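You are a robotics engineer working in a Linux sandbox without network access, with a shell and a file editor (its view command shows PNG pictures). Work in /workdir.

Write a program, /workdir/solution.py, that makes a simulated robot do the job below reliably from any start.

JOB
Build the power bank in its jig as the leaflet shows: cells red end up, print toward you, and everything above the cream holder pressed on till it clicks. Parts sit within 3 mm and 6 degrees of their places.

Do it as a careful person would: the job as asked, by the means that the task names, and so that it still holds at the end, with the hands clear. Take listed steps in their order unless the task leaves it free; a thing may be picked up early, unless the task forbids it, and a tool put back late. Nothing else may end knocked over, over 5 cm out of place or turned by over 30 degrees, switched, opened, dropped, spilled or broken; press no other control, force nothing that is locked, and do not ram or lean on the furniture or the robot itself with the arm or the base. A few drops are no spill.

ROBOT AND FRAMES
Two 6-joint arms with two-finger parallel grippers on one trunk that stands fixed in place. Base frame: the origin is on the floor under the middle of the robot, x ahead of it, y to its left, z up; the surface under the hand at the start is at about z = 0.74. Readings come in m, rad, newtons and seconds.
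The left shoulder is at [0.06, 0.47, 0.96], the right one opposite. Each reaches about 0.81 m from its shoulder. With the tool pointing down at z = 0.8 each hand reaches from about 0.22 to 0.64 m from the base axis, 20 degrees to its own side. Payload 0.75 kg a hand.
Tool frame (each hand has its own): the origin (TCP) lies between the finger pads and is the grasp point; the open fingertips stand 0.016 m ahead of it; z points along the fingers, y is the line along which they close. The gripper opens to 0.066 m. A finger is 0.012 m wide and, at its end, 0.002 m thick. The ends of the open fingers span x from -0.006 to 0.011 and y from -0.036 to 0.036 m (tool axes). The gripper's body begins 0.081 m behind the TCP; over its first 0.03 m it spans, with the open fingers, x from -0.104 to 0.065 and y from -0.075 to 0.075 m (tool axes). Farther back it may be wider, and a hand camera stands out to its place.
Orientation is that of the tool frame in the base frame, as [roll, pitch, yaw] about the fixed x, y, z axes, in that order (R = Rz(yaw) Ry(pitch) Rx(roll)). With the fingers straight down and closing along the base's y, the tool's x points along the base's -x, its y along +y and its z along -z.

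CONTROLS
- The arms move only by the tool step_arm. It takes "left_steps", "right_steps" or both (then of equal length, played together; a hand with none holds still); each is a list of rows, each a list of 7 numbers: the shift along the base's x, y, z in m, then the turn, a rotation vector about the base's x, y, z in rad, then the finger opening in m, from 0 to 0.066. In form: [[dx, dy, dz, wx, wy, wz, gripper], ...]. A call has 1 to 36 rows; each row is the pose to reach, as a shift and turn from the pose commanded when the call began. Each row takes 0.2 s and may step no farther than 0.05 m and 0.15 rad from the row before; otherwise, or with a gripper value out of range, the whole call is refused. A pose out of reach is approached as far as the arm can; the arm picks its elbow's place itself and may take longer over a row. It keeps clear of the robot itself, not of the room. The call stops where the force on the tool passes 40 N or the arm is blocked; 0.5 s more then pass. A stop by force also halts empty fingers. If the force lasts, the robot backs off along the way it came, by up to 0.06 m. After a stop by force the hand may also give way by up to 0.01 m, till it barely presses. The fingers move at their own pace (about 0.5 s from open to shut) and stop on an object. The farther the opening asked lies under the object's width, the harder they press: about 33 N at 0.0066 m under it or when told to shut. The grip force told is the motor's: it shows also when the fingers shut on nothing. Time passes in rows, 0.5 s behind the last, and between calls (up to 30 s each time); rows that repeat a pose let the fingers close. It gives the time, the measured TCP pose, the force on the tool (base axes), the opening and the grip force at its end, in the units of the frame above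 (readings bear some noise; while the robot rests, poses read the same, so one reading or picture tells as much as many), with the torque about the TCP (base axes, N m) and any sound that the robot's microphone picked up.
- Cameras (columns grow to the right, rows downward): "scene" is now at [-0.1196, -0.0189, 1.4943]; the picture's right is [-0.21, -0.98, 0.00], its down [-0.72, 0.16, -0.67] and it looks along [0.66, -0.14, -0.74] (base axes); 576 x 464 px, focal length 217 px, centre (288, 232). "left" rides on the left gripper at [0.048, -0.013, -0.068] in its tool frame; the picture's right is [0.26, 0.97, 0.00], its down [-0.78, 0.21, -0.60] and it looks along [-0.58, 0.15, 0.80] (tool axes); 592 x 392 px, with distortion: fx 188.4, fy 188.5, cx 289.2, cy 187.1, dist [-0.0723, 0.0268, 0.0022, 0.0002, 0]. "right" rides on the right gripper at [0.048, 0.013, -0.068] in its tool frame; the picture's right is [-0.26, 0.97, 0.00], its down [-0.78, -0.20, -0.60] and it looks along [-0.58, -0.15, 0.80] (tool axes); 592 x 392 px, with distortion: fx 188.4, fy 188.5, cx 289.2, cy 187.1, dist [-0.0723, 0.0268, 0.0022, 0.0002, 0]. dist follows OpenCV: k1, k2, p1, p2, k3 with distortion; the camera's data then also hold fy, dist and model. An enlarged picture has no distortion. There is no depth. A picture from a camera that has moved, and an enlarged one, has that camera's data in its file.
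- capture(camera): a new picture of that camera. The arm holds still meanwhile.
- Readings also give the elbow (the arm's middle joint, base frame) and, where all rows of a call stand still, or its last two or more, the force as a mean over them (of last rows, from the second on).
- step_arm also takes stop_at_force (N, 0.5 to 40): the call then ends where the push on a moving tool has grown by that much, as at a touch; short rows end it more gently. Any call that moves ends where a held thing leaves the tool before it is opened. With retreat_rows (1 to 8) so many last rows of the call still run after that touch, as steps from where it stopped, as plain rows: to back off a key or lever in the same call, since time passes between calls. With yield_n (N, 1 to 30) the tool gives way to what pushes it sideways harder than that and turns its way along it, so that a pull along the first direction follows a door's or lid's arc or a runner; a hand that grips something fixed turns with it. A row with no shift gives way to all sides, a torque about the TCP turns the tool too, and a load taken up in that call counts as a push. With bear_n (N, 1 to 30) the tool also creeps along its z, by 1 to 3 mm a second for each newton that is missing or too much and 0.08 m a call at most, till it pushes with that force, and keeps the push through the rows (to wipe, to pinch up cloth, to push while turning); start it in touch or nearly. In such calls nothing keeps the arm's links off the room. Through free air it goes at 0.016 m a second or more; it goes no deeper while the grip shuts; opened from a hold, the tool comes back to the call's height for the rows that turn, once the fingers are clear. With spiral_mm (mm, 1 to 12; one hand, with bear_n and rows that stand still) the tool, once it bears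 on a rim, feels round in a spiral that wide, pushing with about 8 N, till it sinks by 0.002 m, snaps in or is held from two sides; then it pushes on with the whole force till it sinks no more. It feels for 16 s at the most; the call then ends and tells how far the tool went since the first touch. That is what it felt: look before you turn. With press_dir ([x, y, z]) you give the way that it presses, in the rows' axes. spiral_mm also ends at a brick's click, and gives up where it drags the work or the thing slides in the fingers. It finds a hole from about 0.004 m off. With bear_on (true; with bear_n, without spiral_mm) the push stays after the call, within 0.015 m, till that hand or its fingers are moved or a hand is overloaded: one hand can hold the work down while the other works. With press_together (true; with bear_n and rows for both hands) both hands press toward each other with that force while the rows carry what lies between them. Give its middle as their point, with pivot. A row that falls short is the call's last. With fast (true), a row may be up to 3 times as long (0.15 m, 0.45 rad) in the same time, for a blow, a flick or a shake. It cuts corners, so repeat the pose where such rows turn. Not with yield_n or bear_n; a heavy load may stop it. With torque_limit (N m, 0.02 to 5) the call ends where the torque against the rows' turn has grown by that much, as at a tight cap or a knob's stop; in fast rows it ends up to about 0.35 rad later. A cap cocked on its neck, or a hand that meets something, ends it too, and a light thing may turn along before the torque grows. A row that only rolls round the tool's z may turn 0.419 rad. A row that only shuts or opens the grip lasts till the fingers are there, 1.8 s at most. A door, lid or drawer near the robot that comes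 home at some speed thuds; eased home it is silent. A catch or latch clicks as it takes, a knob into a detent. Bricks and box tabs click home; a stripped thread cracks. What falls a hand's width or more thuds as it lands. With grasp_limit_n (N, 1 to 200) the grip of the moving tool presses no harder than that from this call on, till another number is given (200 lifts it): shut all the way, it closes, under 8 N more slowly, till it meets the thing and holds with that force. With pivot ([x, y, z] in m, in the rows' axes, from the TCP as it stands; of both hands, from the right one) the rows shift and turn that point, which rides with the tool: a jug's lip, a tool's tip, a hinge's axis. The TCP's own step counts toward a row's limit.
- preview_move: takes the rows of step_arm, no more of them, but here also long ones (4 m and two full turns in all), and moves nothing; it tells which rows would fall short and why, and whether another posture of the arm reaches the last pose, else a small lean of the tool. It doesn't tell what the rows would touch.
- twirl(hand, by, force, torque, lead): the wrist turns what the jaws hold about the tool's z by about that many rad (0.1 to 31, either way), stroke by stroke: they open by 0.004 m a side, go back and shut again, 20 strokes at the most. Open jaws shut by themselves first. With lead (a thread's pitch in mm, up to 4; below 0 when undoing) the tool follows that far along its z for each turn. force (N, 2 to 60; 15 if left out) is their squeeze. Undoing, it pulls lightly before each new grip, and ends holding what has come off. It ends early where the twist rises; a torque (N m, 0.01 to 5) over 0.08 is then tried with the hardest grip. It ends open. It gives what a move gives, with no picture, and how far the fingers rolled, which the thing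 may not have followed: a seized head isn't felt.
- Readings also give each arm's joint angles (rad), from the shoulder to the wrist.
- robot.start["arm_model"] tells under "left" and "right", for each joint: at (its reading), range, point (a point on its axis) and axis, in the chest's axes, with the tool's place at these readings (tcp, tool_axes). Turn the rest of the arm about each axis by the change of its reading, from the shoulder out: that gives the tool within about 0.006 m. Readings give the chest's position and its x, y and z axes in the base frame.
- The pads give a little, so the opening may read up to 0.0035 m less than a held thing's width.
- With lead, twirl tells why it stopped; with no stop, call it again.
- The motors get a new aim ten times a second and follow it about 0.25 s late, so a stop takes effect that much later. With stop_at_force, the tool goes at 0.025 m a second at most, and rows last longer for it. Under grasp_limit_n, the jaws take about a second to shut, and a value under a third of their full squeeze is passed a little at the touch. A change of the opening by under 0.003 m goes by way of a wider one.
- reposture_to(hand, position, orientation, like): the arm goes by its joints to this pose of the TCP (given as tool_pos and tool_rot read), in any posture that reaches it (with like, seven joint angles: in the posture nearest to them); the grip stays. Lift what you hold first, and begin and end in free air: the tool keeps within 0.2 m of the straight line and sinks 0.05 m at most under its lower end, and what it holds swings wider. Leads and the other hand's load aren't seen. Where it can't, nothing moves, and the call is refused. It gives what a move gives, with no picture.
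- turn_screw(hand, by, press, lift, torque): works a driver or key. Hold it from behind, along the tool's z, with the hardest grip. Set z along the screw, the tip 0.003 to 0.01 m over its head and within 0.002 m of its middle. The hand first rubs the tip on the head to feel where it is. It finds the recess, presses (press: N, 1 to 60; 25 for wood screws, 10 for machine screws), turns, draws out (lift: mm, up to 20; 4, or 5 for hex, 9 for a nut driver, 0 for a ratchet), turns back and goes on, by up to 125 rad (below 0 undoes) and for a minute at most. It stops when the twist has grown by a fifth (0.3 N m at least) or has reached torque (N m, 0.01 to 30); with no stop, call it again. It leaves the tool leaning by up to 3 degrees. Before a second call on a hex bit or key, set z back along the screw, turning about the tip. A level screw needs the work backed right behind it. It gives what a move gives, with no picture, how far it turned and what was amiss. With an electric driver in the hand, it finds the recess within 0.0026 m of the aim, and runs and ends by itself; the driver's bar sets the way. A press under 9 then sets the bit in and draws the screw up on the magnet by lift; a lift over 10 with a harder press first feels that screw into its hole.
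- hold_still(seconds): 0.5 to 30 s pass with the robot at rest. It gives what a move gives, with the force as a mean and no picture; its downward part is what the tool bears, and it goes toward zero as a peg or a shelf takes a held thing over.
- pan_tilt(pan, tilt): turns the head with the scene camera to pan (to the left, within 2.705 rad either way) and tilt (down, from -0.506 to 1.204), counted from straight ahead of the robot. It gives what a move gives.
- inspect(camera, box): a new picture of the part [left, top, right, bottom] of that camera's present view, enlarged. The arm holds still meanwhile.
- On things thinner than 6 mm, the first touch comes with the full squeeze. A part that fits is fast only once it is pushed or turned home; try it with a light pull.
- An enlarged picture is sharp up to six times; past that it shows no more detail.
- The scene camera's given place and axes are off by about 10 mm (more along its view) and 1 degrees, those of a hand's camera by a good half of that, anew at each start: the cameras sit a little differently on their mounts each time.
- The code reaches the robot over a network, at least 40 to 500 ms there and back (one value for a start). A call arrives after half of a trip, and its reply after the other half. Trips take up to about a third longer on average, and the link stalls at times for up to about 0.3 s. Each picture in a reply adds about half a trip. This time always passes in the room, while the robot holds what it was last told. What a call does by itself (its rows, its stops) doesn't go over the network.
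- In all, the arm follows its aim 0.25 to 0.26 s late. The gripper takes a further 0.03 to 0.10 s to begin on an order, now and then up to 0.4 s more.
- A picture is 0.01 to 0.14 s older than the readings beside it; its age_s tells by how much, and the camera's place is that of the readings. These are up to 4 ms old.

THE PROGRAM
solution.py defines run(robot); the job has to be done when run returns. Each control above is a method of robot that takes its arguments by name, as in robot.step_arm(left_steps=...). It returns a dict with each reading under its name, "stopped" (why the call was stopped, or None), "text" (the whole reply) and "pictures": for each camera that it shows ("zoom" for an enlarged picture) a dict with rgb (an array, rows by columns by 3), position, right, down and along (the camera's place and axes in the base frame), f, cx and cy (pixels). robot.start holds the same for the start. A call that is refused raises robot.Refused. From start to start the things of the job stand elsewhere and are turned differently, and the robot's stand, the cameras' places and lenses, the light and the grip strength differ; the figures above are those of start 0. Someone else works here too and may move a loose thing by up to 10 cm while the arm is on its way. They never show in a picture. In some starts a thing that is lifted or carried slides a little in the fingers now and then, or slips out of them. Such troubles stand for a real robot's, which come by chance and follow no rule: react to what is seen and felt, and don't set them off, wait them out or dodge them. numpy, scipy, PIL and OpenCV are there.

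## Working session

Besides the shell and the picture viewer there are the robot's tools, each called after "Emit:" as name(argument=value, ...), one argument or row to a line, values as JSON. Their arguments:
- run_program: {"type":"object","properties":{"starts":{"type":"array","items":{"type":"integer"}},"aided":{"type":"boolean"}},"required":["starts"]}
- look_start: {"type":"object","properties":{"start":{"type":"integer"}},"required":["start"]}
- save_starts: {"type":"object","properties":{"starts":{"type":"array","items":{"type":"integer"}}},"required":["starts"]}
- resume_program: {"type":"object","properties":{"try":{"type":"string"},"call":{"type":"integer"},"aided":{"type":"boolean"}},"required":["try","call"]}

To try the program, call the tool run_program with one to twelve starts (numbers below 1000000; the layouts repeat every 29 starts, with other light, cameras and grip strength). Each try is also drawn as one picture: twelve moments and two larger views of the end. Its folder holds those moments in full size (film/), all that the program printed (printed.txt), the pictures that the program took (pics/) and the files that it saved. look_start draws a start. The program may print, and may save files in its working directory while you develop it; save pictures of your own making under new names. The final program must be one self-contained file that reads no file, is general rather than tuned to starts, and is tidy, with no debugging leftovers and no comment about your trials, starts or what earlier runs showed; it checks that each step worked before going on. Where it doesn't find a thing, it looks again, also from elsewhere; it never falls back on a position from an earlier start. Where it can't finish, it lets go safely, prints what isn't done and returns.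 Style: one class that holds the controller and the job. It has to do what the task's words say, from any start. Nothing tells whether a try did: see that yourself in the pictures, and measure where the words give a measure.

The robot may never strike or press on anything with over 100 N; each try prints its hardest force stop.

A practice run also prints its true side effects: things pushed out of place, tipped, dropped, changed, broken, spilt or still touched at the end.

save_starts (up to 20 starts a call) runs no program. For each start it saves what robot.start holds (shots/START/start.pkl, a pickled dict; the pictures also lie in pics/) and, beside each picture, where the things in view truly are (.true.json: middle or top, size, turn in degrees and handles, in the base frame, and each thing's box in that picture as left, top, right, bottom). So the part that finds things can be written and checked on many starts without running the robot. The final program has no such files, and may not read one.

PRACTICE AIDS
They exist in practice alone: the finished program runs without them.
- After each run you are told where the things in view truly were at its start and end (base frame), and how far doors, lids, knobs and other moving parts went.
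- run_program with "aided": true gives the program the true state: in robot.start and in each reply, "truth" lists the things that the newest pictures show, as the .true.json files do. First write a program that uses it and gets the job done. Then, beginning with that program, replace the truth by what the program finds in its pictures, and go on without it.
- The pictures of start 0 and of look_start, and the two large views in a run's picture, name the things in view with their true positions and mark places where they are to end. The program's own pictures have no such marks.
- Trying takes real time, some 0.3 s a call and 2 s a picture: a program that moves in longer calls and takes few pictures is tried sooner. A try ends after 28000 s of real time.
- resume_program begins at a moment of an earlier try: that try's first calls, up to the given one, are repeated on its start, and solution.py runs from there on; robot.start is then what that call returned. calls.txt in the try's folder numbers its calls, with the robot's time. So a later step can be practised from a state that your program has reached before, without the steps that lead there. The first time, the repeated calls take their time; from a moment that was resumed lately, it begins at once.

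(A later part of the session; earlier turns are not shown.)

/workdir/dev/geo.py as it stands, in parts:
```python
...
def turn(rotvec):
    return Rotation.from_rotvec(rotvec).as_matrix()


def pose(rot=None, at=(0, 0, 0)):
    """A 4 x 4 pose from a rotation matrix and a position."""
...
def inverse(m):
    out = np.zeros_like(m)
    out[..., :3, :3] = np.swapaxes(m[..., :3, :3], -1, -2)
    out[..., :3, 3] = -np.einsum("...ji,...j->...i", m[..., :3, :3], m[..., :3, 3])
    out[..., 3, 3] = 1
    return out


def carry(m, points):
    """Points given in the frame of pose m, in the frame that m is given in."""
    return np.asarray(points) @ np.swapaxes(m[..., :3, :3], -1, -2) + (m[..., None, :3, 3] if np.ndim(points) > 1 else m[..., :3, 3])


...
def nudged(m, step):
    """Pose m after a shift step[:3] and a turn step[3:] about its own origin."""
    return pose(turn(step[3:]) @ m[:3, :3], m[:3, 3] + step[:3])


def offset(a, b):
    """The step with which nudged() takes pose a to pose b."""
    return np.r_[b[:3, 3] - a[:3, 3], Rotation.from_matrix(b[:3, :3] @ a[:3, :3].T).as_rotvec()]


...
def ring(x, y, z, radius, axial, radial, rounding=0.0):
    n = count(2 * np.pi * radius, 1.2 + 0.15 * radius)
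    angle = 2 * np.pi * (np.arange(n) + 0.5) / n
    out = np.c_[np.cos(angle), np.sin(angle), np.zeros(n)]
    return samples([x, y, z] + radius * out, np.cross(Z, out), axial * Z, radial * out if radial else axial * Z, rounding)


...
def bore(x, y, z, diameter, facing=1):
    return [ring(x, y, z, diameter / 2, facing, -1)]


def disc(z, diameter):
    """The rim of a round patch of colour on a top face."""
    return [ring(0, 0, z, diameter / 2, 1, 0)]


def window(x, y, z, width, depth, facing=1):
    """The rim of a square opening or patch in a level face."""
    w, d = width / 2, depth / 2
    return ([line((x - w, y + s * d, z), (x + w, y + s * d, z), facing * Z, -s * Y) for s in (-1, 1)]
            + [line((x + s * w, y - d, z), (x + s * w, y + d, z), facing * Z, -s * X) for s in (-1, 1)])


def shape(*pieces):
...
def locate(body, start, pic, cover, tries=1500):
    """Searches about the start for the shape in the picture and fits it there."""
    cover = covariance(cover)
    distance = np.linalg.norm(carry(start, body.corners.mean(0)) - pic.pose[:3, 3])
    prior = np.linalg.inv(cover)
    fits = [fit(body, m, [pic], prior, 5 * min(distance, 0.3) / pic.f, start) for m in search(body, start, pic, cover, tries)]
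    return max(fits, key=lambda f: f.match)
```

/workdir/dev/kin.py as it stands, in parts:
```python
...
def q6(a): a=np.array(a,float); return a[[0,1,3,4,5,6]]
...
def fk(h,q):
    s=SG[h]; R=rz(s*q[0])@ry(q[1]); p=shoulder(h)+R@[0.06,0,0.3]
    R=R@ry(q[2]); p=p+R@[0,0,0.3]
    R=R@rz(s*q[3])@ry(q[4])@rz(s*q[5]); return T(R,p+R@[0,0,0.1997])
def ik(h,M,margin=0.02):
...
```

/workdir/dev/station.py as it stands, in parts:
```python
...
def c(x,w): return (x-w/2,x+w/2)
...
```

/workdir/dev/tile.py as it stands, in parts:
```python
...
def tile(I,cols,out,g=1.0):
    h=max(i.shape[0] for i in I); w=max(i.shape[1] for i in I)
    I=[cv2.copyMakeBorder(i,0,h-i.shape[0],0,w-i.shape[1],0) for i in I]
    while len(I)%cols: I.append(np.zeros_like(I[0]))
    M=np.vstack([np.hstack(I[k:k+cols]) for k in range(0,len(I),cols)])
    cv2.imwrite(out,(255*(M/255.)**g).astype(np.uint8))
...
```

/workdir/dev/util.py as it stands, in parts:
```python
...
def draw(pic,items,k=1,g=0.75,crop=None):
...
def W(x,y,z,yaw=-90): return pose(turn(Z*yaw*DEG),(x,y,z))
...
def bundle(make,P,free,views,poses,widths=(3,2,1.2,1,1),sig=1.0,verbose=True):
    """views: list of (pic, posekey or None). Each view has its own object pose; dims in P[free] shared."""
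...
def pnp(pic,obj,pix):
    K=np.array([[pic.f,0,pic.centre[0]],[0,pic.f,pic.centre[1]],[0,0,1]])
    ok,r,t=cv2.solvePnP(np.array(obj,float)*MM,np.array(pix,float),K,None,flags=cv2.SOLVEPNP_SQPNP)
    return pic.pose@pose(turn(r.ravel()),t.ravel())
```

View /workdir/pics/a.png

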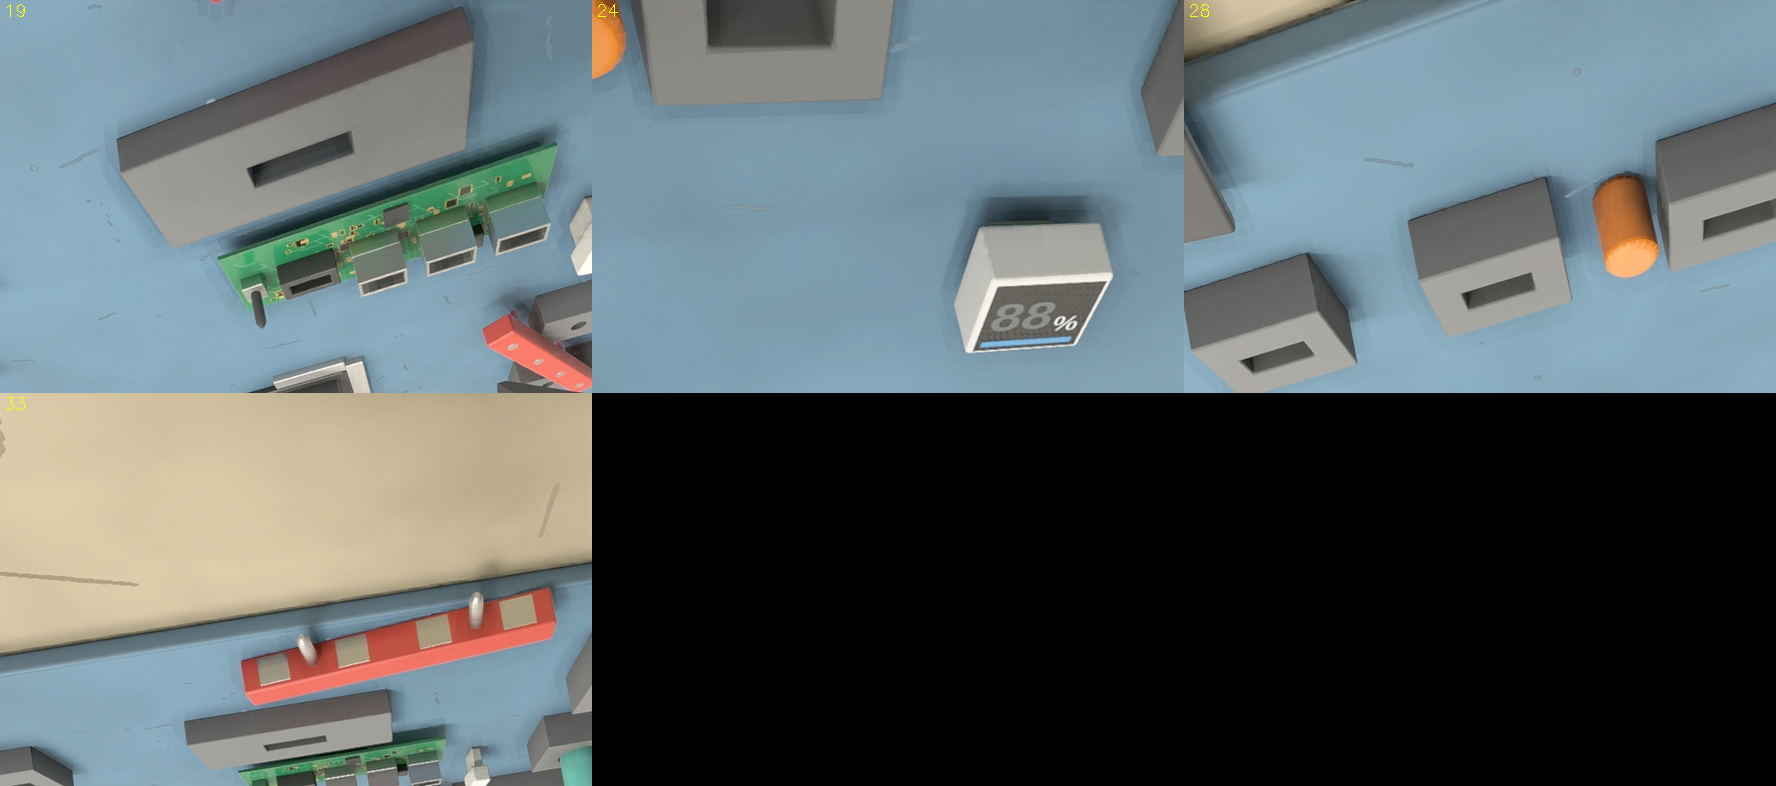

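```bash
cd /workdir/dev; export OMP_NUM_THREADS=1; cat > d2.py <<'E'
from station import *
R=pickle.load(open('r7.pkl','rb'))
def onplane(pic,m,z,pix):
    inv=inverse(m); o=carry(inv,pic.pose[:3,3]); out=[]
    for u,v in pix:
        d=inv[:3,:3]@pic.pose[:3,:3]@np.r_[(np.array([u,v])-pic.centre)/pic.f,1]; out.append((o+d*(z*MM-o[2])/d[2])[:2]/MM)
    return np.round(out,1).tolist()
p=R[37]; m=pnp(p,[(62,38,0),(-62,38,0),(-62,-38,0),(62,-38,0)],[(417,15),(140,207),(233,357),(482,225)]); print('lid',m[:3,3])
print(onplane(p,m,0,[(217,259),(245,242),(255,261),(227,278),(255,237),(283,220),(295,241),(267,257),(295,212),(324,194),(336,216),(308,232),(331,177),(375,150),(391,190),(349,215),(403,159),(387,159),(418,159)]))
print(onplane(p,m,12,[(220,192),(346,109),(354,135),(232,212)]))
p=R[71]; m=pnp(p,[(57,33,0),(-57,33,0),(-57,-33,0),(57,-33,0)],[(1051-592,627-393),(790-592,400-393),(725-592,585-393),(941-592,748-393)]); print('holder',m[:3,3])
print(onplane(p,m,0,[(u-592,v-393) for u,v in[(821,474),(885,526),(940,575),(994,621),(772,589),(826,629),(852,502),(967,600),(763,513),(982,689)]]))
print(onplane(p,m,10,[(u-592,v-393) for u,v in[(836,558),(924,627),(908,657),(822,590),(848,583),(903,627),(897,639),(842,596)]]))
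p=R[19]; m=pnp(p,[(48,-13.5,0),(-48,-13.5,0),(-48,13.5,0),(48,13.5,0)][:2]+[(-48,13.5,0)]+[(48,13.5,0)],[(219,259),(556,146),(548,205),(247,308)]); print('board',m[:3,3],m[:3,:3].round(2))
m=W(.5,.022,.748)
for z in (8,9,10,11): print(z,onplane(p,m,z,[(219,259),(556,146)]))
for z in (19,21,23): print(z,onplane(p,m,z,[(358,283),(407,267),(407,281),(362,296),(426,261),(476,244),(495,238),(549,220),(547,237),(496,254)]))
for z in (13,15,17): print(z,onplane(p,m,z,[(281,281),(339,263),(341,281),(288,298)]))
for z in (23,25): print(z,onplane(p,m,z,[(261,324)]))
E
python3 d2.py
```

```text
lid [ 0.37632229 -0.31840115  0.75232729]
[[-44.0, 4.3], [-29.2, 4.3], [-29.4, -4.6], [-44.5, -4.8], [-24.3, 3.9], [-10.3, 3.9], [-9.8, -5.8], [-23.8, -5.7], [-4.3, 4.1], [9.4, 4.3], [10.1, -5.5], [-3.1, -5.3], [14.6, 8.3], [33.8, 8.3], [33.9, -7.6], [15.0, -7.7], [42.1, 0.2], [36.7, 3.2], [47.2, -2.6]]
[[-26.2, 23.7], [27.6, 23.7], [26.9, 15.4], [-25.8, 15.6]]
holder [0.65162626 0.3055187  0.76033296]
[[-39.2, 22.3], [-12.2, 22.9], [13.2, 22.2], [39.2, 22.2], [-39.2, -21.9], [-13.2, -21.4], [-25.9, 21.9], [26.4, 21.7], [-52.7, -0.4], [53.0, -0.4]]
[[-19.7, 6.2], [19.3, 6.9], [20.9, -5.8], [-19.0, -6.0], [-12.0, 2.0], [13.0, 2.0], [13.6, -2.9], [-11.7, -3.1]]
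board [0.49786709 0.0218966  0.75717819] [[ 0.08  0.99  0.09]
 [-1.    0.08 -0.04]
 [-0.04 -0.09  1.  ]]
8 [[47.6, -12.6], [-48.3, -13.0]]
9 [[47.3, -13.7], [-47.7, -14.1]]
10 [[47.0, -14.9], [-47.2, -15.3]]
11 [[46.7, -16.0], [-46.6, -16.4]]
19 [[9.9, 2.4], [-5.3, 2.1], [-5.0, 8.9], [9.5, 9.5], [-11.0, 2.0], [-25.7, 1.3], [-31.2, 1.3], [-46.3, 0.7], [-47.3, 8.2], [-32.4, 8.9]]
21 [[9.9, -0.4], [-4.9, -0.8], [-4.7, 5.9], [9.5, 6.5], [-10.6, -0.9], [-25.0, -1.5], [-30.3, -1.6], [-45.1, -2.1], [-46.1, 5.3], [-31.5, 5.9]]
23 [[10.0, -3.3], [-4.6, -3.7], [-4.3, 2.9], [9.6, 3.5], [-10.1, -3.7], [-24.2, -4.4], [-29.4, -4.4], [-43.9, -5.0], [-44.9, 2.3], [-30.6, 2.9]]
13 [[32.4, -1.4], [14.0, -1.2], [14.8, 7.4], [32.6, 7.7]]
15 [[32.1, -4.0], [14.0, -3.8], [14.7, 4.6], [32.2, 4.9]]
17 [[31.7, -6.6], [14.0, -6.4], [14.7, 1.8], [31.9, 2.1]]
23 [[41.9, 2.1]]
25 [[41.3, -0.9]]
```

```bash
cd /workdir/dev; export OMP_NUM_THREADS=1; cat > pm.py <<'E'
from station import *
def lid(p):
    return shape(box(124,76,(p.lip,p.top),'k',p.r),box(p.lx,p.ly,(0,p.lip),'k',.1),box(p.hl,c(p.hy,p.hw),(p.top-3,p.h),'k',p.hr),
        *[window(x,0,p.top,p.ww,p.wd) for x in(p.x0,p.x1,p.x2)],window(p.dx,0,p.top,p.dw,p.dd),bore(p.bx,0,p.top,p.bd))
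LID=dict(lip=6,top=9,r=.2,lx=118,ly=70,hl=56,hy=20,hw=10,h=22,hr=2,ww=14.5,wd=9,x0=-37,x1=-17,x2=3,dx=24,dw=19,dd=16,bx=42,bd=12)
def holder(p):
    return shape(box(114,p.w,(0,p.t),'c',p.r),box(p.bl,p.bw,(p.t,p.h),'c',p.r),window(0,0,p.h,p.sl,p.sw),
        *[bore(26*(i-1.5),s*22,p.t,p.cd) for i in range(4) for s in(-1,1)],*[bore(s*52.5,0,p.t,p.pd) for s in(-1,1)],*[bore(a*26,s*22,p.t,p.rd) for s in(-1,1) for a in(-1,1)])
HOL=dict(w=66,t=7,r=.1,bl=40,bw=13,h=17,sl=25.2,sw=5.4,cd=19.5,pd=5.6,rd=4.6)
def board(p):
    return shape(box(96,p.w,(p.z0,p.z1),'g',.05),box(24,4.5,(0,p.z0),'k',.1),*[box(c(x,p.pw),p.pd,(p.z1,p.ph),'s',.05)+window(x,0,p.ph,p.ww,p.wd) for x in(p.x0,p.x1,p.x2)],
        box(c(p.dx,p.dw),p.dd,(p.z1,p.dh),'k',.05),window(p.dx,0,p.dh,p.sw,p.sd),box(c(p.bx,p.bw),p.bw,(p.z1,p.bh),'s',.05),rod(p.bx,0,(p.bh,p.h),p.bd,'k',1,(1,)))
BRD=dict(w=27,z0=7,z1=8.6,pw=14.6,pd=6.8,ph=22.6,ww=13,wd=5.2,x0=-37,x1=-17,x2=3,dx=23.5,dw=18,dd=8.5,dh=15,sw=14,sd=4.5,bx=42,bw=6,bh=14,h=25,bd=3)
def display(p): return shape(box(20,p.w,(p.z0,p.h),'w',p.r),box(13,4,(0,p.z0),'g',.1),window(0,0,p.h,p.sw,p.sd))
DSP=dict(w=18,z0=6,h=15.6,r=.5,sw=17,sd=14.5)
def plug(p): return shape(box(16,p.w,(p.z0,p.h),'w',p.r),box(p.sw,p.sd,(p.zt,p.z0),'w',.2))
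PLG=dict(w=9,z0=10,h=20,r=1,sw=12,sd=4.4,zt=1)
def button(p): return shape(rod(0,0,(0,p.h),10,'o',p.r))
BTN=dict(h=14,r=1)
def rail(p): return shape(box(100,p.w,(p.z0,21),'r',p.r),*[rod(s*p.px,0,(p.zt,p.z0),p.pd,'s',1,(-1,)) for s in(-1,1)],*[window(26*(i-1.5),0,p.z0-p.ct,p.cw,p.cw,-1) for i in range(4)],*[bore(26*(i-1.5),0,21,p.sd) for i in range(4)])
RAI=dict(w=12,z0=12,r=.5,px=26,pd=4,zt=0,cw=9,ct=.3,sd=4)
def shell(p): return shape(*[box(124,sorted((s*p.w/2,s*(p.w/2-p.t))),(0,p.h),'k',.1) for s in(-1,1)],*[box(sorted((s*62,s*(62-p.t))),p.w,(0,p.h),'k',.1) for s in(-1,1)])
SHL=dict(w=76,t=2.4,h=88)
def cell(p): return shape(rod(0,0,(0,65),p.d,'t',p.r),disc(65,p.d1),disc(65,p.d2),[ring(0,0,z,p.d/2,0,1) for z in()])
CEL=dict(d=18,r=1.5,d1=13,d2=6)
E
cat > d3.py <<'E'
from pm import *
R=pickle.load(open('r7.pkl','rb'))
def P0(cx,yaw,h,rot=np.eye(3)):
    Rm=turn(Z*yaw*DEG)@rot; return pose(Rm,np.array(cx)-Rm@Z*h/2*MM)
I=[]
for name,mk,P,ks,m0,sp in [('lid',lid,LID,(37,42,47),P0((.376,-.318,.755),83,22),.1),('holder',holder,HOL,(71,76),P0((.653,.305,.762),123,17),.12),('board',board,BRD,(19,98),W(.5,.022,.748),.02),
   ('display',display,DSP,(24,),W(.501,-.138,.748,88),.02),('plug',plug,PLG,(60,65),W(.575,-.335,.748,0),.6),('button',button,BTN,(28,),W(.453,-.2,.748),.02),
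   ('rail',rail,RAI,(33,80),[P0((.41,.046,.754),97,21,turn(X*-np.pi/2)),P0((.599,.088,.76),-146,21)],.05),('shell',shell,SHL,(51,56),W(.594,-.244,.748,44),.02),('cell',cell,CEL,(85,89),W(.374,.163,.74),.02)]:
    V=[R[k] for k in ks]; b=mk(Record(**P)); ps=[]
    for i,v in enumerate(V):
        m=m0[i] if isinstance(m0,list) else m0
        c_=[locate(b,nudged(m,np.r_[0,0,0,0,0,a]),v,[.003]*3+[min(sp,.1)]*2+[.2 if name=='plug' else .03],4000) for a in (np.arange(8)*np.pi/8 if name=='plug' else [0])]
        r=max(c_,key=lambda r:r.match); ps.append(r.pose)
    print(name,end=' '); P=bundle(mk,P,list(P),V,ps,widths=(5,4,3,2,1.5,1,1),sig=1)
    I+=[draw(v,[(mk(Record(**P)),m)],1,.7) for v,m in zip(V,ps)]
tile(I[:9],3,'/workdir/pics/a.png'); tile(I[9:],3,'/workdir/pics/b.png')
E
python3 d3.py
```

```text
lid lip=4.93(0.35) top=7.81(0.34) r=0.33(0.19) lx=118.67(0.48) ly=68.85(0.78) hl=55.31(0.13) hy=19.20(0.05) hw=11.62(0.12) h=21.10(0.35) hr=3.55(0.34) ww=15.71(0.08) wd=8.51(0.07) x0=-37.01(0.09) x1=-17.11(0.08) x2=2.95(0.07) dx=23.82(0.07) dw=18.81(0.10) dd=16.49(0.10) bx=41.41(0.09) bd=11.74(0.08) rms [0.38 0.31 0.31]
holder w=66.03(0.06) t=6.94(0.07) r=-0.17(0.09) bl=39.70(0.08) bw=13.88(0.10) h=16.73(0.08) sl=24.88(0.15) sw=5.20(0.09) cd=19.82(0.03) pd=5.65(0.08) rd=4.51(0.07) rms [0.17 0.17]
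board w=27.18(0.17) z0=7.14(0.41) z1=8.56(0.41) pw=14.42(0.03) pd=6.98(0.06) ph=22.96(0.41) ww=12.72(0.05) wd=4.92(0.06) x0=-36.93(0.04) x1=-16.91(0.06) x2=3.20(0.09) dx=24.12(0.08) dw=17.95(0.11) dd=7.63(0.13) dh=15.73(0.41) sw=17.65(0.17) sd=3.74(0.17) bx=41.80(0.08) bw=6.54(0.10) bh=13.15(0.42) h=24.67(0.44) bd=3.20(0.10) rms [0.27 0.21]
display w=18.97(0.18) z0=5.57(0.08) h=14.43(0.07) r=1.24(0.12) sw=17.00(0.10) sd=15.56(0.20) rms [0.23]
plug w=9.04(0.12) z0=11.19(0.61) h=19.55(0.59) r=-0.05(0.57) sw=12.81(0.31) sd=4.91(0.12) zt=0.27(0.64) rms [0.31 0.33]
button h=14.27(0.37) r=0.92(0.29) rms [0.21]
rail w=12.29(0.16) z0=12.59(0.11) r=1.08(0.20) px=26.06(0.06) pd=3.77(0.10) zt=0.45(0.26) cw=9.00(1.00) ct=0.30(1.00) sd=3.95(0.11) rms [0.26 0.25]
shell w=75.01(0.16) t=2.63(0.05) h=88.03(0.19) rms [0.39 0.39]
cell d=17.95(0.15) r=2.11(0.26) d1=13.87(0.16) d2=6.40(0.11) rms [0.35 0.43]
```

View /workdir/pics/a.png

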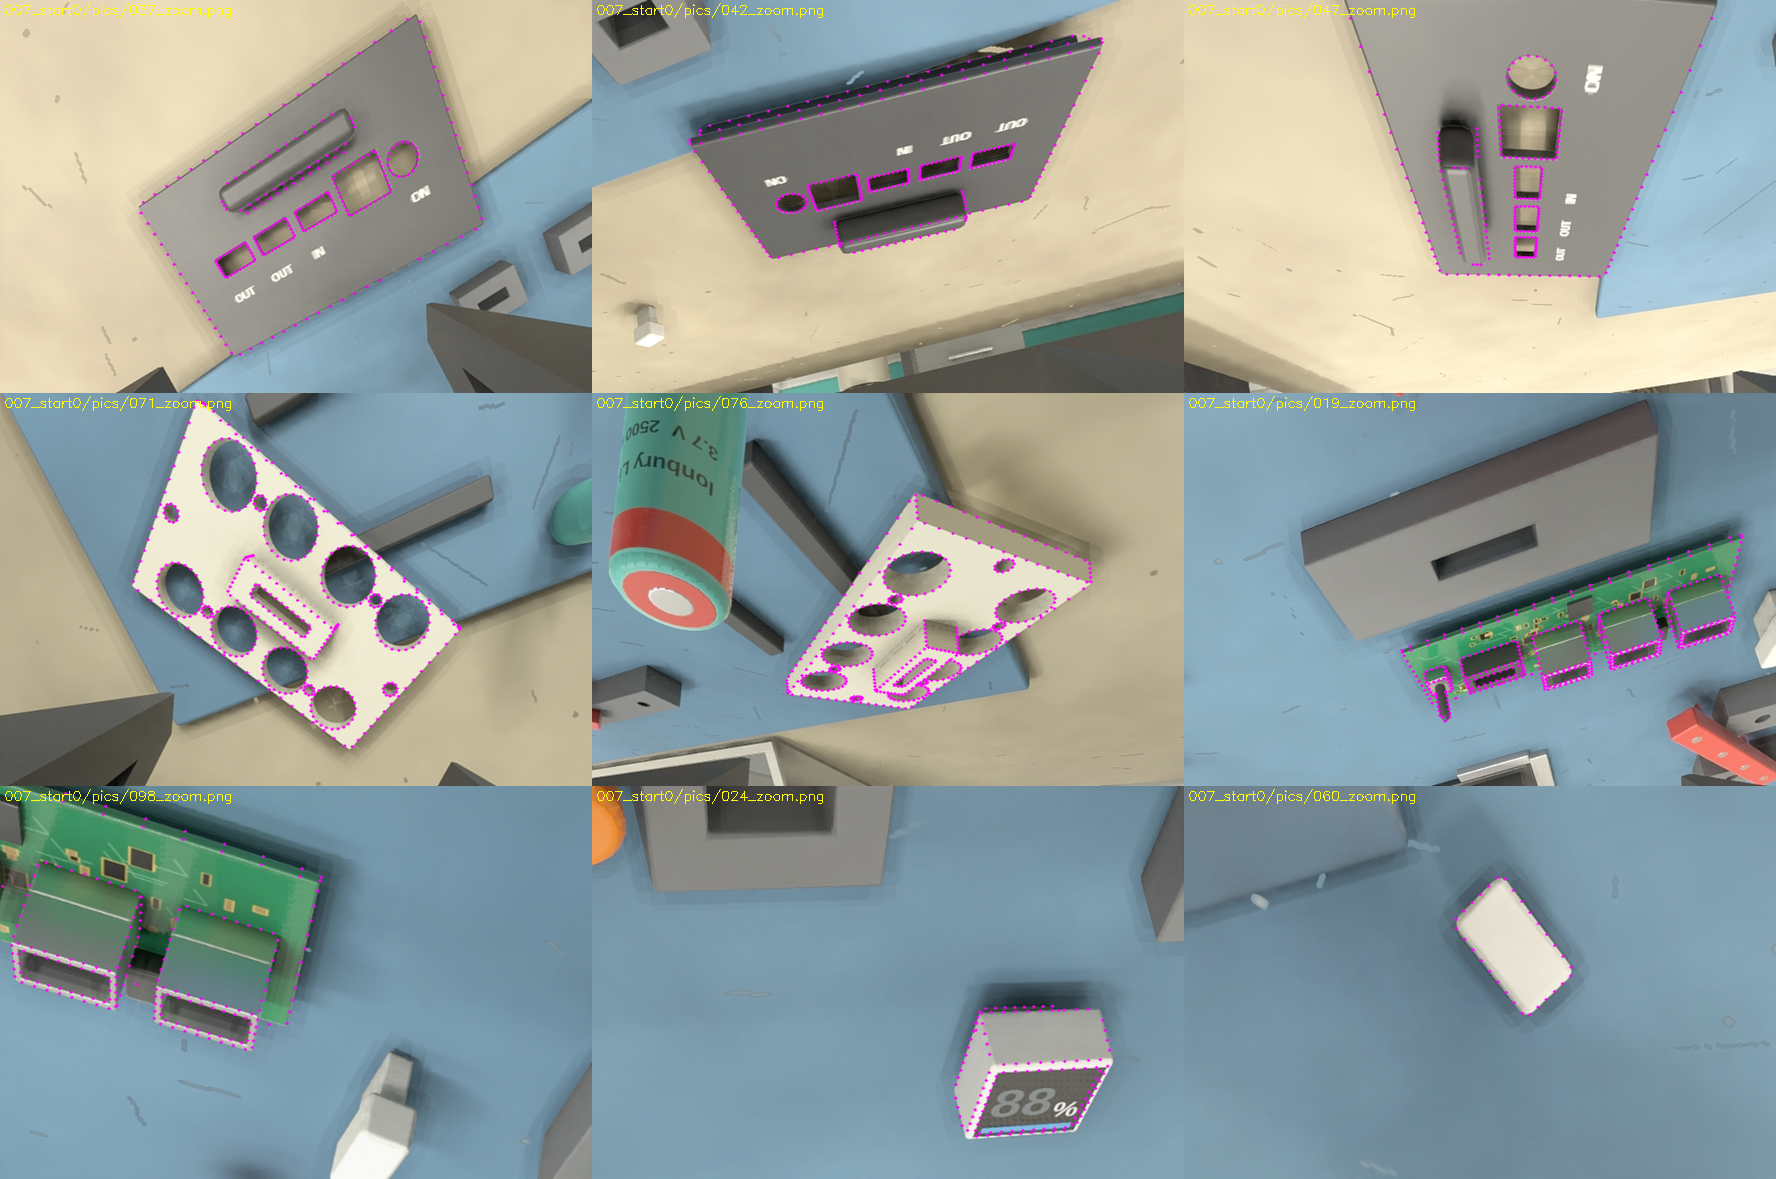

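```bash
cd /workdir/dev; export OMP_NUM_THREADS=1; cat > t6.py <<'E'
from m4 import *
np.set_printoptions(linewidth=200,suppress=True,precision=2)
L=pickle.load(open('../runs/008_start0/log.pkl','rb')); h='right'
E=[]
for e in L:
    if h+'_tool_pos' in e: E.append(offset(kin.fk(h,q6(e[h+'_joint angles'])),rpose(e,h)))
print('fk(joints) vs pose',np.mean(E,0)*1e3,np.std(E,0)*1e3)
i0=[i for i,e in enumerate(L) if e['call']=='inspect' and e['kw']['box'][0]==110][0]
for e in L[i0-1:i0+42]:
    if h+'_tool_pos' in e:
        q=q6(e[h+'_joint angles']); c=min(kin.ik(h,e['cmd'][h],-.1),key=lambda s:abs(s-q).sum()); qq=min(kin.ik(h,rpose(e,h),-.1),key=lambda s:abs(s-q).sum())
        if 'q0' not in dir(): q0=q.copy(); p0=np.array(e[h+'_tool_pos'])
        print(e['call'][:4],(np.array(e[h+'_tool_pos'])-p0)*1e3,(q-q0)*1e3,((qq-q0)*1e3).round(1),((c-q0)*1e3).round(1),e[h+'_force'])
print(L[i0+2]['text'])
E
python3 t6.py
```

```text
fk(joints) vs pose [-0.26 -0.07  0.02  0.13  0.23 -0.41] [0.26 0.32 0.4  0.87 1.65 1.  ]
hold [0. 0. 0.] [0. 0. 0. 0. 0. 0.] [-0.2 -2.6  2.5  2.7  0.7 -1.4] [  5.  -11.8  -6.3   3.6  -0.4  -0.9] [-1.8, -2.0, 2.2]
step [-0.2  0.2 -2. ] [0. 3. 0. 0. 0. 0.] [ 1.   1.4  0.2 -3.   2.7  4.7] [  3.9  -8.5 -12.8   5.6   2.6  -3.5] [-6.5, -4.3, 2.0]
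step [-0.4 -0.1 -3.7] [0. 5. 0. 0. 2. 0.] [ 0.2  3.9 -0.8  1.6  5.1  0.3] [  2.8  -5.1 -19.2   7.6   5.6  -6.1] [-7.5, -6.2, 1.7]
step [ 0.1  0.5 -5. ] [  0.  10. -10.   2.   9.  -2.] [ 0.2  9.3 -7.2  4.   7.4 -2.9] [  1.7  -1.7 -25.8   9.6   8.7  -8.6] [-10.4, -6.3, 1.2]
step [ 0.   0.6 -4.9] [  0.  12. -10.   4.   9.  -3.] [ 0.1  9.7 -9.1  6.4 10.4 -4.2] [  0.7   1.8 -32.4  11.5  11.8 -11.2] [-10.5, -6.9, 0.2]
step [ 0.5  1.3 -4.7] [  0.  13. -15.   5.  13.  -5.] [  0.1  12.8 -15.8   9.8  13.9  -8.7] [ -0.4   5.3 -39.1  13.4  14.9 -13.7] [-11.0, -6.9, 1.7]
step [ 1.7  2.2 -5. ] [  0.  20. -27.   7.  16.  -9.] [  0.1  19.5 -27.7  10.1  19.1  -9.1] [ -1.5   8.8 -45.8  15.3  18.1 -16.1] [-10.3, -7.8, 0.8]
step [ 2.   2.4 -4.7] [  0.  20. -27.   7.  14.  -7.] [  0.6  19.8 -28.3   6.2  17.5  -4.7] [ -0.4   5.3 -39.1  13.4  14.9 -13.7] [-0.1, 0.0, 0.8]
step [ 2.   2.4 -4.8] [  0.  20. -27.   7.  14.  -9.] [  0.1  19.9 -28.1   9.9  17.1  -9.8] [  0.7   1.8 -32.4  11.5  11.8 -11.2] [-1.7, -0.4, 1.0]
step [ 2.1  2.5 -4.8] [  0.  20. -27.   7.  13.  -7.] [  0.7  19.7 -26.7   5.7  13.9  -5. ] [  1.7  -1.7 -25.8   9.6   8.7  -8.6] [3.1, 1.3, 1.8]
step [ 0.8  1.5 -8.3] [  0.  20. -17.   7.   7.  -7.] [  0.2  19.7 -16.9   8.4   9.2  -8.8] [  2.8  -5.1 -19.2   7.6   5.6  -6.1] [6.3, 3.9, 0.1]
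step [ -0.1   0.8 -10.5] [  0.  20. -12.   5.   6.  -7.] [  0.6  19.7 -11.1   4.7   7.4  -6.3] [  3.9  -8.5 -12.8   5.6   2.6  -3.5] [7.2, 5.1, -0.9]
step [ -1.5  -0.5 -14.7] [ 0. 20.  0.  0. -1. -7.] [ 0.7 20.2 -0.1  1.2  1.7 -5.3] [  5.  -11.8  -6.3   3.6  -0.4  -0.9] [9.0, 5.6, -1.6]
step [ -1.7  -0.4 -14.7] [ 2. 20.  0. -2. -1. -2.] [ 1.2 19.5  1.7 -0.8 -0.1 -3.5] [  6.4  -9.4 -11.    1.5   1.9   2. ] [0.1, 0.1, -1.1]
step [ -2.7   0.2 -14.6] [ 4. 20.  0. -5.  2.  0.] [ 3.1 18.2  3.1 -3.3  1.7 -0.9] [  7.9  -6.9 -15.8  -0.5   4.2   4.8] [-4.7, -4.9, -1.9]
step [ -2.2   0.5 -13.5] [ 4. 20. -3. -5.  4.  2.] [ 3.5 19.  -2.4 -6.4  6.5  3.4] [  9.4  -4.4 -20.6  -2.6   6.6   7.5] [-4.9, -5.0, -1.2]
step [ -1.5   2.1 -10.7] [  6.  20. -12.  -9.   9.   5.] [  4.9  19.5 -11.2  -6.3  10.5   4.3] [ 10.8  -1.9 -25.4  -4.6   9.   10.3] [-6.6, -5.6, 0.1]
step [-2.1  3.4 -9.8] [  7.  20. -14. -10.  11.   9.] [  7.7  18.8 -12.2 -12.5  10.8  11.1] [ 12.3   0.7 -30.3  -6.6  11.4  13. ] [-7.2, -6.1, -0.3]
step [-2.1  4.  -9. ] [  9.  20. -17. -12.  11.  11.] [  7.7  18.7 -14.3  -7.1  11.9   5.5] [ 13.7   3.2 -35.2  -8.5  13.8  15.7] [-7.0, -7.2, 0.3]
step [-2.1  4.1 -8.9] [  9.  20. -17. -12.  11.  11.] [  8.4  18.8 -15.  -11.   12.6  10.8] [ 12.3   0.7 -30.3  -6.6  11.4  13. ] [-5.1, -3.2, 0.5]
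step [-2.1  4.3 -8.8] [  9.  20. -17. -12.  11.  11.] [  8.4  18.9 -15.4  -9.2  12.3   9.1] [ 10.8  -1.9 -25.4  -4.6   9.   10.3] [0.2, 0.2, 1.1]
step [-2.2  4.5 -8.8] [  9.  20. -17. -10.  11.  11.] [  8.6  18.7 -14.5  -9.   10.6  10.7] [  9.4  -4.4 -20.6  -2.6   6.6   7.5] [4.6, 3.7, 0.4]
step [ -2.7   4.3 -10.1] [  9.  20. -14.  -9.   7.  11.] [  8.6  19.  -11.2  -7.2   8.6   9.9] [  7.9  -6.9 -15.8  -0.5   4.2   4.8] [5.8, 5.9, -1.0]
step [ -3.3   4.1 -11.5] [ 9. 20. -8. -7.  4.  9.] [ 8.1 19.1 -7.2 -1.7  5.9  4.2] [  6.4  -9.4 -11.    1.5   1.9   2. ] [7.9, 6.5, -0.9]
step [ -4.3   3.8 -13.7] [ 9. 20. -1. -3.  0.  4.] [ 8.6 18.7  0.7 -2.7 -0.3  5.3] [  5.  -11.8  -6.3   3.6  -0.4  -0.9] [7.6, 7.9, -1.0]
step [ -4.3   3.7 -13.7] [ 9. 20. -1. -3.  0.  4.] [ 8.5 18.4  1.2 -2.5 -0.5  5.1] [  5.  -13.1  -7.3   3.9   1.9  -1.1] [3.9, 5.8, -1.4]
step [ -4.3   3.7 -13.7] [ 9. 20. -1. -3.  0.  4.] [ 8.5 18.4  1.2 -2.5 -0.5  5.1] [  5.  -14.4  -8.3   4.1   4.2  -1.4] [9.9, 7.8, -2.1]
step [ -4.5   3.5 -13.8] [ 9. 19.  0. -3.  0.  4.] [ 8.5 18.6 -0.3 -2.7  3.9  4.6] [  5.  -15.7  -9.4   4.3   6.5  -1.7] [8.9, 7.0, -3.2]
step [ -5.    3.3 -14.1] [ 9. 19.  0. -2.  6.  4.] [ 8.2 17.7  1.5  0.9  4.9  0.6] [  5.  -17.  -10.4   4.6   8.8  -1.9] [4.4, 3.1, -2.9]
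step [ -5.1   3.1 -14.1] [ 9. 19.  0. -2.  7.  4.] [ 8.3 17.9 -0.2 -0.6  9.   2.8] [  5.  -18.2 -11.5   4.8  11.2  -2.2] [3.9, 3.1, -3.1]
step [ -5.3   3.  -14.1] [ 9. 19.  0. -2.  7.  4.] [ 8.9 17.8 -0.7 -3.9 11.5  6.5] [  5.  -19.5 -12.6   5.   13.5  -2.4] [5.9, 3.6, -3.5]
step [ -5.2   2.9 -13.9] [ 9. 19.  0. -2.  7.  4.] [ 8.3 16.5  2.2 -1.8  7.2  3.5] [  5.  -18.2 -11.5   4.8  11.2  -2.2] [4.6, 5.3, -3.5]
step [ -5.1   3.  -13.7] [ 7. 19.  0. -2.  7.  4.] [ 8.4 16.8  1.  -1.7  8.2  3.4] [  5.  -17.  -10.4   4.6   8.8  -1.9] [7.9, 5.9, -2.7]
step [ -4.9   2.8 -13.6] [ 7. 17.  0. -2.  6.  4.] [ 7.9 16.2  2.8 -1.5  5.3  4. ] [  5.  -15.7  -9.4   4.3   6.5  -1.7] [7.5, 6.0, -1.9]
step [ -4.8   2.9 -13.4] [ 7. 17.  0. -3.  6.  4.] [ 7.9 16.4  1.5 -1.5  6.3  3.9] [  5.  -14.4  -8.3   4.1   4.2  -1.4] [5.5, 3.9, -1.2]
step [ -4.4   3.1 -12.9] [ 7. 17.  0. -3.  2.  4.] [ 7.7 15.5  4.  -1.3 -0.5  3.4] [  5.  -13.1  -7.3   3.9   1.9  -1.1] [9.4, 7.8, -1.2]
step [ -4.3   3.2 -12.6] [ 7. 17.  0. -3.  0.  4.] [ 7.7 15.6  2.7 -1.2  0.7  3.4] [  5.  -11.8  -6.3   3.6  -0.4  -0.9] [6.2, 5.4, -0.5]
hold [ -4.3   3.1 -12.6] [ 7. 17.  2. -3. -1.  4.] [ 7.6 15.4  3.2 -1.   0.5  3.1] [  5.  -11.8  -6.3   3.6  -0.4  -0.9] [5.7, 3.8, -0.3]
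hold [ -4.3   3.1 -12.6] [ 7. 17.  2. -3. -1.  4.] [ 7.6 15.4  3.2 -1.   0.5  3.1] [  5.  -11.8  -6.3   3.6  -0.4  -0.9] [4.9, 3.9, -1.0]
time_s: 77.2
left_tool_pos: [0.3296, 0.5197, 1.095]
left_tool_rot: [-3.138, -0.017, 3.141]
left_force: [0.6, -0.1, 0.4]
left_torque: [-0.01, 0.02, 0.04]
left_gripper_width: 0.066
left_grip_force: 0.0
left_joint angles: [-0.183, -0.264, 0.0, 1.735, 0.0, 1.688, -0.183]
left_elbow: [0.039, 0.4671, 1.265]
right_tool_pos: [0.6194, -0.0698, 0.876]
right_tool_rot: [-2.706, -0.661, -0.056]
right_force: [-7.5, -6.2, 1.7]
right_torque: [0.03, -0.07, -0.03]
right_gripper_width: 0.0657
right_grip_force: 0.1
right_joint angles: [0.628, 0.845, 0.0, 1.052, -0.056, 0.471, -2.571]
right_elbow: [0.2718, -0.3162, 1.1134]
right joints allow a turn about the tool's z of: [5.585, -0.349]
chest position: [0.0001, 0.0001, 0.96]
chest axes: [[1.0, 0.0, 0.0], [0.0, 1.0, 0.0], [0.0, 0.0, 1.0]]
head pan, tilt: [-0.213, 0.831]
```

```bash
cd /workdir/dev; export OMP_NUM_THREADS=1; mkdir -p old; cp geo.py old/geo0.py; df -h /workdir | tail -1; python3 - <<'E'
import json,glob,re
for n in (59,60,64,65):
    f=glob.glob('/workdir/runs/007_start0/pics/%03d_*.json'%n)[0]; d=json.load(open(f)); print(f[-14:],{k:v for k,v in d.items()})
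import pickle
L=pickle.load(open('/workdir/runs/007_start0/log.pkl','rb'))
for e in L[55:70]: print(e['call'],e['kw'] if e['call']=='inspect' else '', [k for k in e if not k.startswith(('left','right'))])
print(L[1]['text'][:300]); print([e['text'] for e in L if e['call']=='inspect'][0])
import scipy,cv2,numpy; print(scipy.__version__,cv2.__version__,numpy.__version__)
E
head -c 1500 /workdir/runs/007_start0/calls.txt
```

```text
/dev/vda        252G  1.9G   80G   3% /
059_right.json {'position': [0.5552, -0.3337, 0.9392], 'right': [0.5258, -0.8493, 0.0458], 'down': [-0.7901, -0.4678, 0.3959], 'along': [-0.3149, -0.2444, -0.9171], 'f': 188.4, 'cx': 289.2, 'cy': 187.1, 'fy': 188.5, 'dist': [-0.0723, 0.0268, 0.0022, 0.0002, 0], 'model': 'radial', 'age_s': 0.023}
/060_zoom.json {'position': [0.5552, -0.3337, 0.9392], 'right': [0.5258, -0.8493, 0.0458], 'down': [-0.7901, -0.4678, 0.3959], 'along': [-0.3149, -0.2444, -0.9171], 'f': 1071.6, 'cx': 315.3, 'cy': 720.2, 'age_s': 0.023}
064_right.json {'position': [0.4471, -0.4601, 0.8796], 'right': [-0.5822, 0.7865, 0.2059], 'down': [0.2827, -0.0417, 0.9584], 'along': [0.7623, 0.6161, -0.1981], 'f': 188.4, 'cx': 289.2, 'cy': 187.1, 'fy': 188.5, 'dist': [-0.0723, 0.0268, 0.0022, 0.0002, 0], 'model': 'radial', 'age_s': 0.043}
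/065_zoom.json {'position': [0.4471, -0.4601, 0.8796], 'right': [-0.5822, 0.7865, 0.2059], 'down': [0.2827, -0.0417, 0.9584], 'along': [0.7623, 0.6161, -0.1981], 'f': 1059.6, 'cx': 300.0, 'cy': 693.5, 'age_s': 0.023}
hold_still  ['stopped', 'text', 'time_s', 'chest position', 'chest axes', 'head pan, tilt', 'call', 'kw', 'n', 'cmd', 'pics']
capture  ['stopped', 'text', 'taken', 'call', 'kw', 'n', 'cmd', 'pics']
inspect {'camera': 'right', 'box': [239, 68, 338, 134]} ['stopped', 'text', '5.62 times; it has an f, cx and cy of its own', 'call', 'kw', 'n', 'cmd', 'pics']
reposture_to  ['stopped', 'text', 'time_s', 'chest position', 'chest axes', 'head pan, tilt', 'call', 'kw', 'n', 'cmd', 'pics']
reposture_to  ['stopped', 'text', 'time_s', 'chest position', 'chest axes', 'head pan, tilt', 'call', 'kw', 'n', 'cmd', 'pics']
hold_still  ['stopped', 'text', 'time_s', 'chest position', 'chest axes', 'head pan, tilt', 'call', 'kw', 'n', 'cmd', 'pics']
capture  ['stopped', 'text', 'taken', 'call', 'kw', 'n', 'cmd', 'pics']
inspect {'camera': 'left', 'box': [156, 12, 413, 182]} ['stopped', 'text', '2.18 times; it has an f, cx and cy of its own', 'call', 'kw', 'n', 'cmd', 'pics']
reposture_to  ['stopped', 'text', 'time_s', 'chest position', 'chest axes', 'head pan, tilt', 'call', 'kw', 'n', 'cmd', 'pics']
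hold_still  ['stopped', 'text', 'time_s', 'chest position', 'chest axes', 'head pan, tilt', 'call', 'kw', 'n', 'cmd', 'pics']
capture  ['stopped', 'text', 'taken', 'call', 'kw', 'n', 'cmd', 'pics']
inspect {'camera': 'left', 'box': [172, 0, 399, 151]} ['stopped', 'text', '2.43 times; it has an f, cx and cy of its own', 'call', 'kw', 'n', 'cmd', 'pics']
reposture_to  ['stopped', 'text', 'time_s', 'chest position', 'chest axes', 'head pan, tilt', 'call', 'kw', 'n', 'cmd', 'pics']
hold_still  ['stopped', 'text', 'time_s', 'chest position', 'chest axes', 'head pan, tilt', 'call', 'kw', 'n', 'cmd', 'pics']
capture  ['stopped', 'text', 'taken', 'call', 'kw', 'n', 'cmd', 'pics']
time_s: 1.6
left_tool_pos: [0.3321, 0.5188, 1.0947]
left_tool_rot: [-3.138, -0.019, -3.14]
left_force: [5.8, -0.2, 3.6]
left_torque: [-0.06, 0.11, 0.11]
left_gripper_width: 0.066
left_grip_force: 0.1
left_joint angles: [-0.178, -0.255, 0.0, 1.728, 0.0, 1.689, -0.178]
left_elbow: [0.0411, 0.4678, 1.2
2.27 times; it has an f, cx and cy of its own
1.16.1 4.12.0 2.3.5
1 1.6 s reposture_to
2 3.5 s reposture_to
3 4.5 s hold_still
4 4.5 s capture
5 4.6 s inspect
6 6.5 s reposture_to
7 7.6 s hold_still
8 7.6 s capture
9 7.7 s inspect
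10 10.6 s reposture_to
11 11.6 s hold_still
12 11.7 s capture
13 11.8 s inspect
14 15.2 s reposture_to
15 16.2 s hold_still
16 16.3 s capture
17 16.4 s inspect
18 19.4 s reposture_to
19 20.4 s hold_still
20 20.4 s capture
21 20.5 s inspect
22 22.6 s reposture_to
23 23.7 s hold_still
24 23.8 s capture
25 23.8 s inspect
26 26.2 s reposture_to
27 27.2 s hold_still
28 27.5 s capture
29 27.6 s inspect
30 29.9 s reposture_to
31 31.0 s hold_still
32 31.1 s capture
33 31.1 s inspect
34 34.7 s reposture_to
35 35.7 s hold_still
36 35.8 s capture
37 35.9 s inspect
38 40.8 s reposture_to
39 41.8 s hold_still
40 41.9 s capture
41 42.0 s inspect
42 44.0 s reposture_to
43 45.1 s hold_still
44 45.2 s capture
45 45.2 s inspect
46 47.5 s reposture_to
47 48.5 s hold_still
48 48.6 s capture
49 48.7 s inspect
50 51.0 s reposture_to
51 52.0 s hold_still
52 52.1 s capture
53 52.2 s inspect
54 55.5 s reposture_to
55 56.5 s hold_still
56 56.6 s capture
57 56.6 s inspect
58 60.2 s reposture_to
59 62.7 s reposture_to
60 63.7 s hold_still
61 63.8 s capture
62 63.9 s inspect
63 67.2 s reposture_to
64 68.3 s hold_still
65 68.3 s capture
66 68.4 s inspect
67 70.0 s reposture_to
68 71.1 s hold_still
69 71.2 s capture
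70 71.2 s inspect
71 74.7 s reposture_to
72 75.7 s hold_still
73 75.8 s capture
74 75.8 s inspect
75 78.4 s reposture_to
76 79.5 s
```

```bash
cd /workdir/dev; export OMP_NUM_THREADS=1; python3 m6.py | cut -c1-200 | sed 's/kp,g.*err=/err=/' | head -44
```

```text
008_start0 right 25
  j 0 err=g,sign,sign|g| (mrad) [0.  3.2 0. ] res 2.3 range [-6.  7.]
  j 1 err=g,sign,sign|g| (mrad) [-3.13  3.27  1.22] res 1.4 range [-42.  -6.]
  j 2 err=g,sign,sign|g| (mrad) [-2.47 11.91 -1.81] res 3.0 range [-18.   5.]
  j 3 err=g,sign,sign|g| (mrad) [-17.54   0.44   4.75] res 2.1 range [-9. 12.]
  j 4 err=g,sign,sign|g| (mrad) [-10.01   1.79  -9.79] res 3.2 range [-9.  7.]
  j 5 err=g,sign,sign|g| (mrad) [-39.9    6.44 -17.61] res 3.0 range [-10.  11.]
008_start0 left 22
  j 0 err=g,sign,sign|g| (mrad) [0.   2.25 0.  ] res 2.3 range [-5.  7.]
  j 1 err=g,sign,sign|g| (mrad) [-3.12  3.9   1.16] res 3.3 range [-43.  -5.]
  j 2 err=g,sign,sign|g| (mrad) [-2.06 28.82 -7.76] res 8.6 range [-27.  20.]
  j 3 err=g,sign,sign|g| (mrad) [-17.26  -1.18  11.48] res 3.1 range [-10.  14.]
  j 4 err=g,sign,sign|g| (mrad) [-30.15   3.95 -24.1 ] res 3.7 range [-16.  10.]
  j 5 err=g,sign,sign|g| (mrad) [-63.41   7.72 -50.96] res 3.1 range [-11.  16.]
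008_start2 right 24
  j 0 err=g,sign,sign|g| (mrad) [0.   2.84 0.  ] res 2.3 range [-7.  6.]
  j 1 err=g,sign,sign|g| (mrad) [-3.21  1.23  1.67] res 1.0 range [-39.  -9.]
  j 2 err=g,sign,sign|g| (mrad) [-2.62 16.82 -2.55] res 2.0 range [-19.   4.]
  j 3 err=g,sign,sign|g| (mrad) [-17.81   2.63  -6.04] res 4.4 range [-9. 22.]
  j 4 err=g,sign,sign|g| (mrad) [-11.66   1.62   3.74] res 2.2 range [-9.  6.]
  j 5 err=g,sign,sign|g| (mrad) [ 10.81   2.8  -17.51] res 5.5 range [-15.  10.]
008_start2 left 22
  j 0 err=g,sign,sign|g| (mrad) [0.   2.32 0.  ] res 2.1 range [-6.  5.]
  j 1 err=g,sign,sign|g| (mrad) [-3.11  9.54  0.39] res 1.6 range [-38.  -4.]
  j 2 err=g,sign,sign|g| (mrad) [-2.37 11.39 -1.73] res 3.3 range [-19.   2.]
  j 3 err=g,sign,sign|g| (mrad) [-14.74   3.37  -5.09] res 3.3 range [-10.  14.]
  j 4 err=g,sign,sign|g| (mrad) [-10.55   1.22   1.96] res 2.3 range [-7.  7.]
  j 5 err=g,sign,sign|g| (mrad) [-2.54  4.3  -3.8 ] res 3.8 range [-15.   6.]
008_start7 right 25
  j 0 err=g,sign,sign|g| (mrad) [0.   3.28 0.  ] res 2.3 range [-5.  7.]
  j 1 err=g,sign,sign|g| (mrad) [-3.22  6.8   0.68] res 2.4 range [-44.  -7.]
  j 2 err=g,sign,sign|g| (mrad) [-2.15 22.05 -5.16] res 5.0 range [-16.   4.]
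  j 3 err=g,sign,sign|g| (mrad) [-16.75   5.01  -4.81] res 3.6 range [-16.  11.]
  j 4 err=g,sign,sign|g| (mrad) [-11.82   1.64   3.02] res 2.8 range [-9. 12.]
  j 5 err=g,sign,sign|g| (mrad) [-58.97   4.48  28.27] res 4.0 range [-10.  17.]
008_start7 left 22
  j 0 err=g,sign,sign|g| (mrad) [0.   2.46 0.  ] res 2.5 range [-6.  4.]
  j 1 err=g,sign,sign|g| (mrad) [-3.27  4.31  1.  ] res 2.7 range [-41.  -6.]
  j 2 err=g,sign,sign|g| (mrad) [-1.73  8.18 -0.93] res 5.0 range [-18.   2.]
  j 3 err=g,sign,sign|g| (mrad) [-16.51   1.65   3.37] res 3.3 range [-6. 13.]
  j 4 err=g,sign,sign|g| (mrad) [-14.76   0.96  -7.24] res 2.2 range [-10.   8.]
  j 5 err=g,sign,sign|g| (mrad) [-25.56   5.53 -58.64] res 3.7 range [-9. 11.]
```

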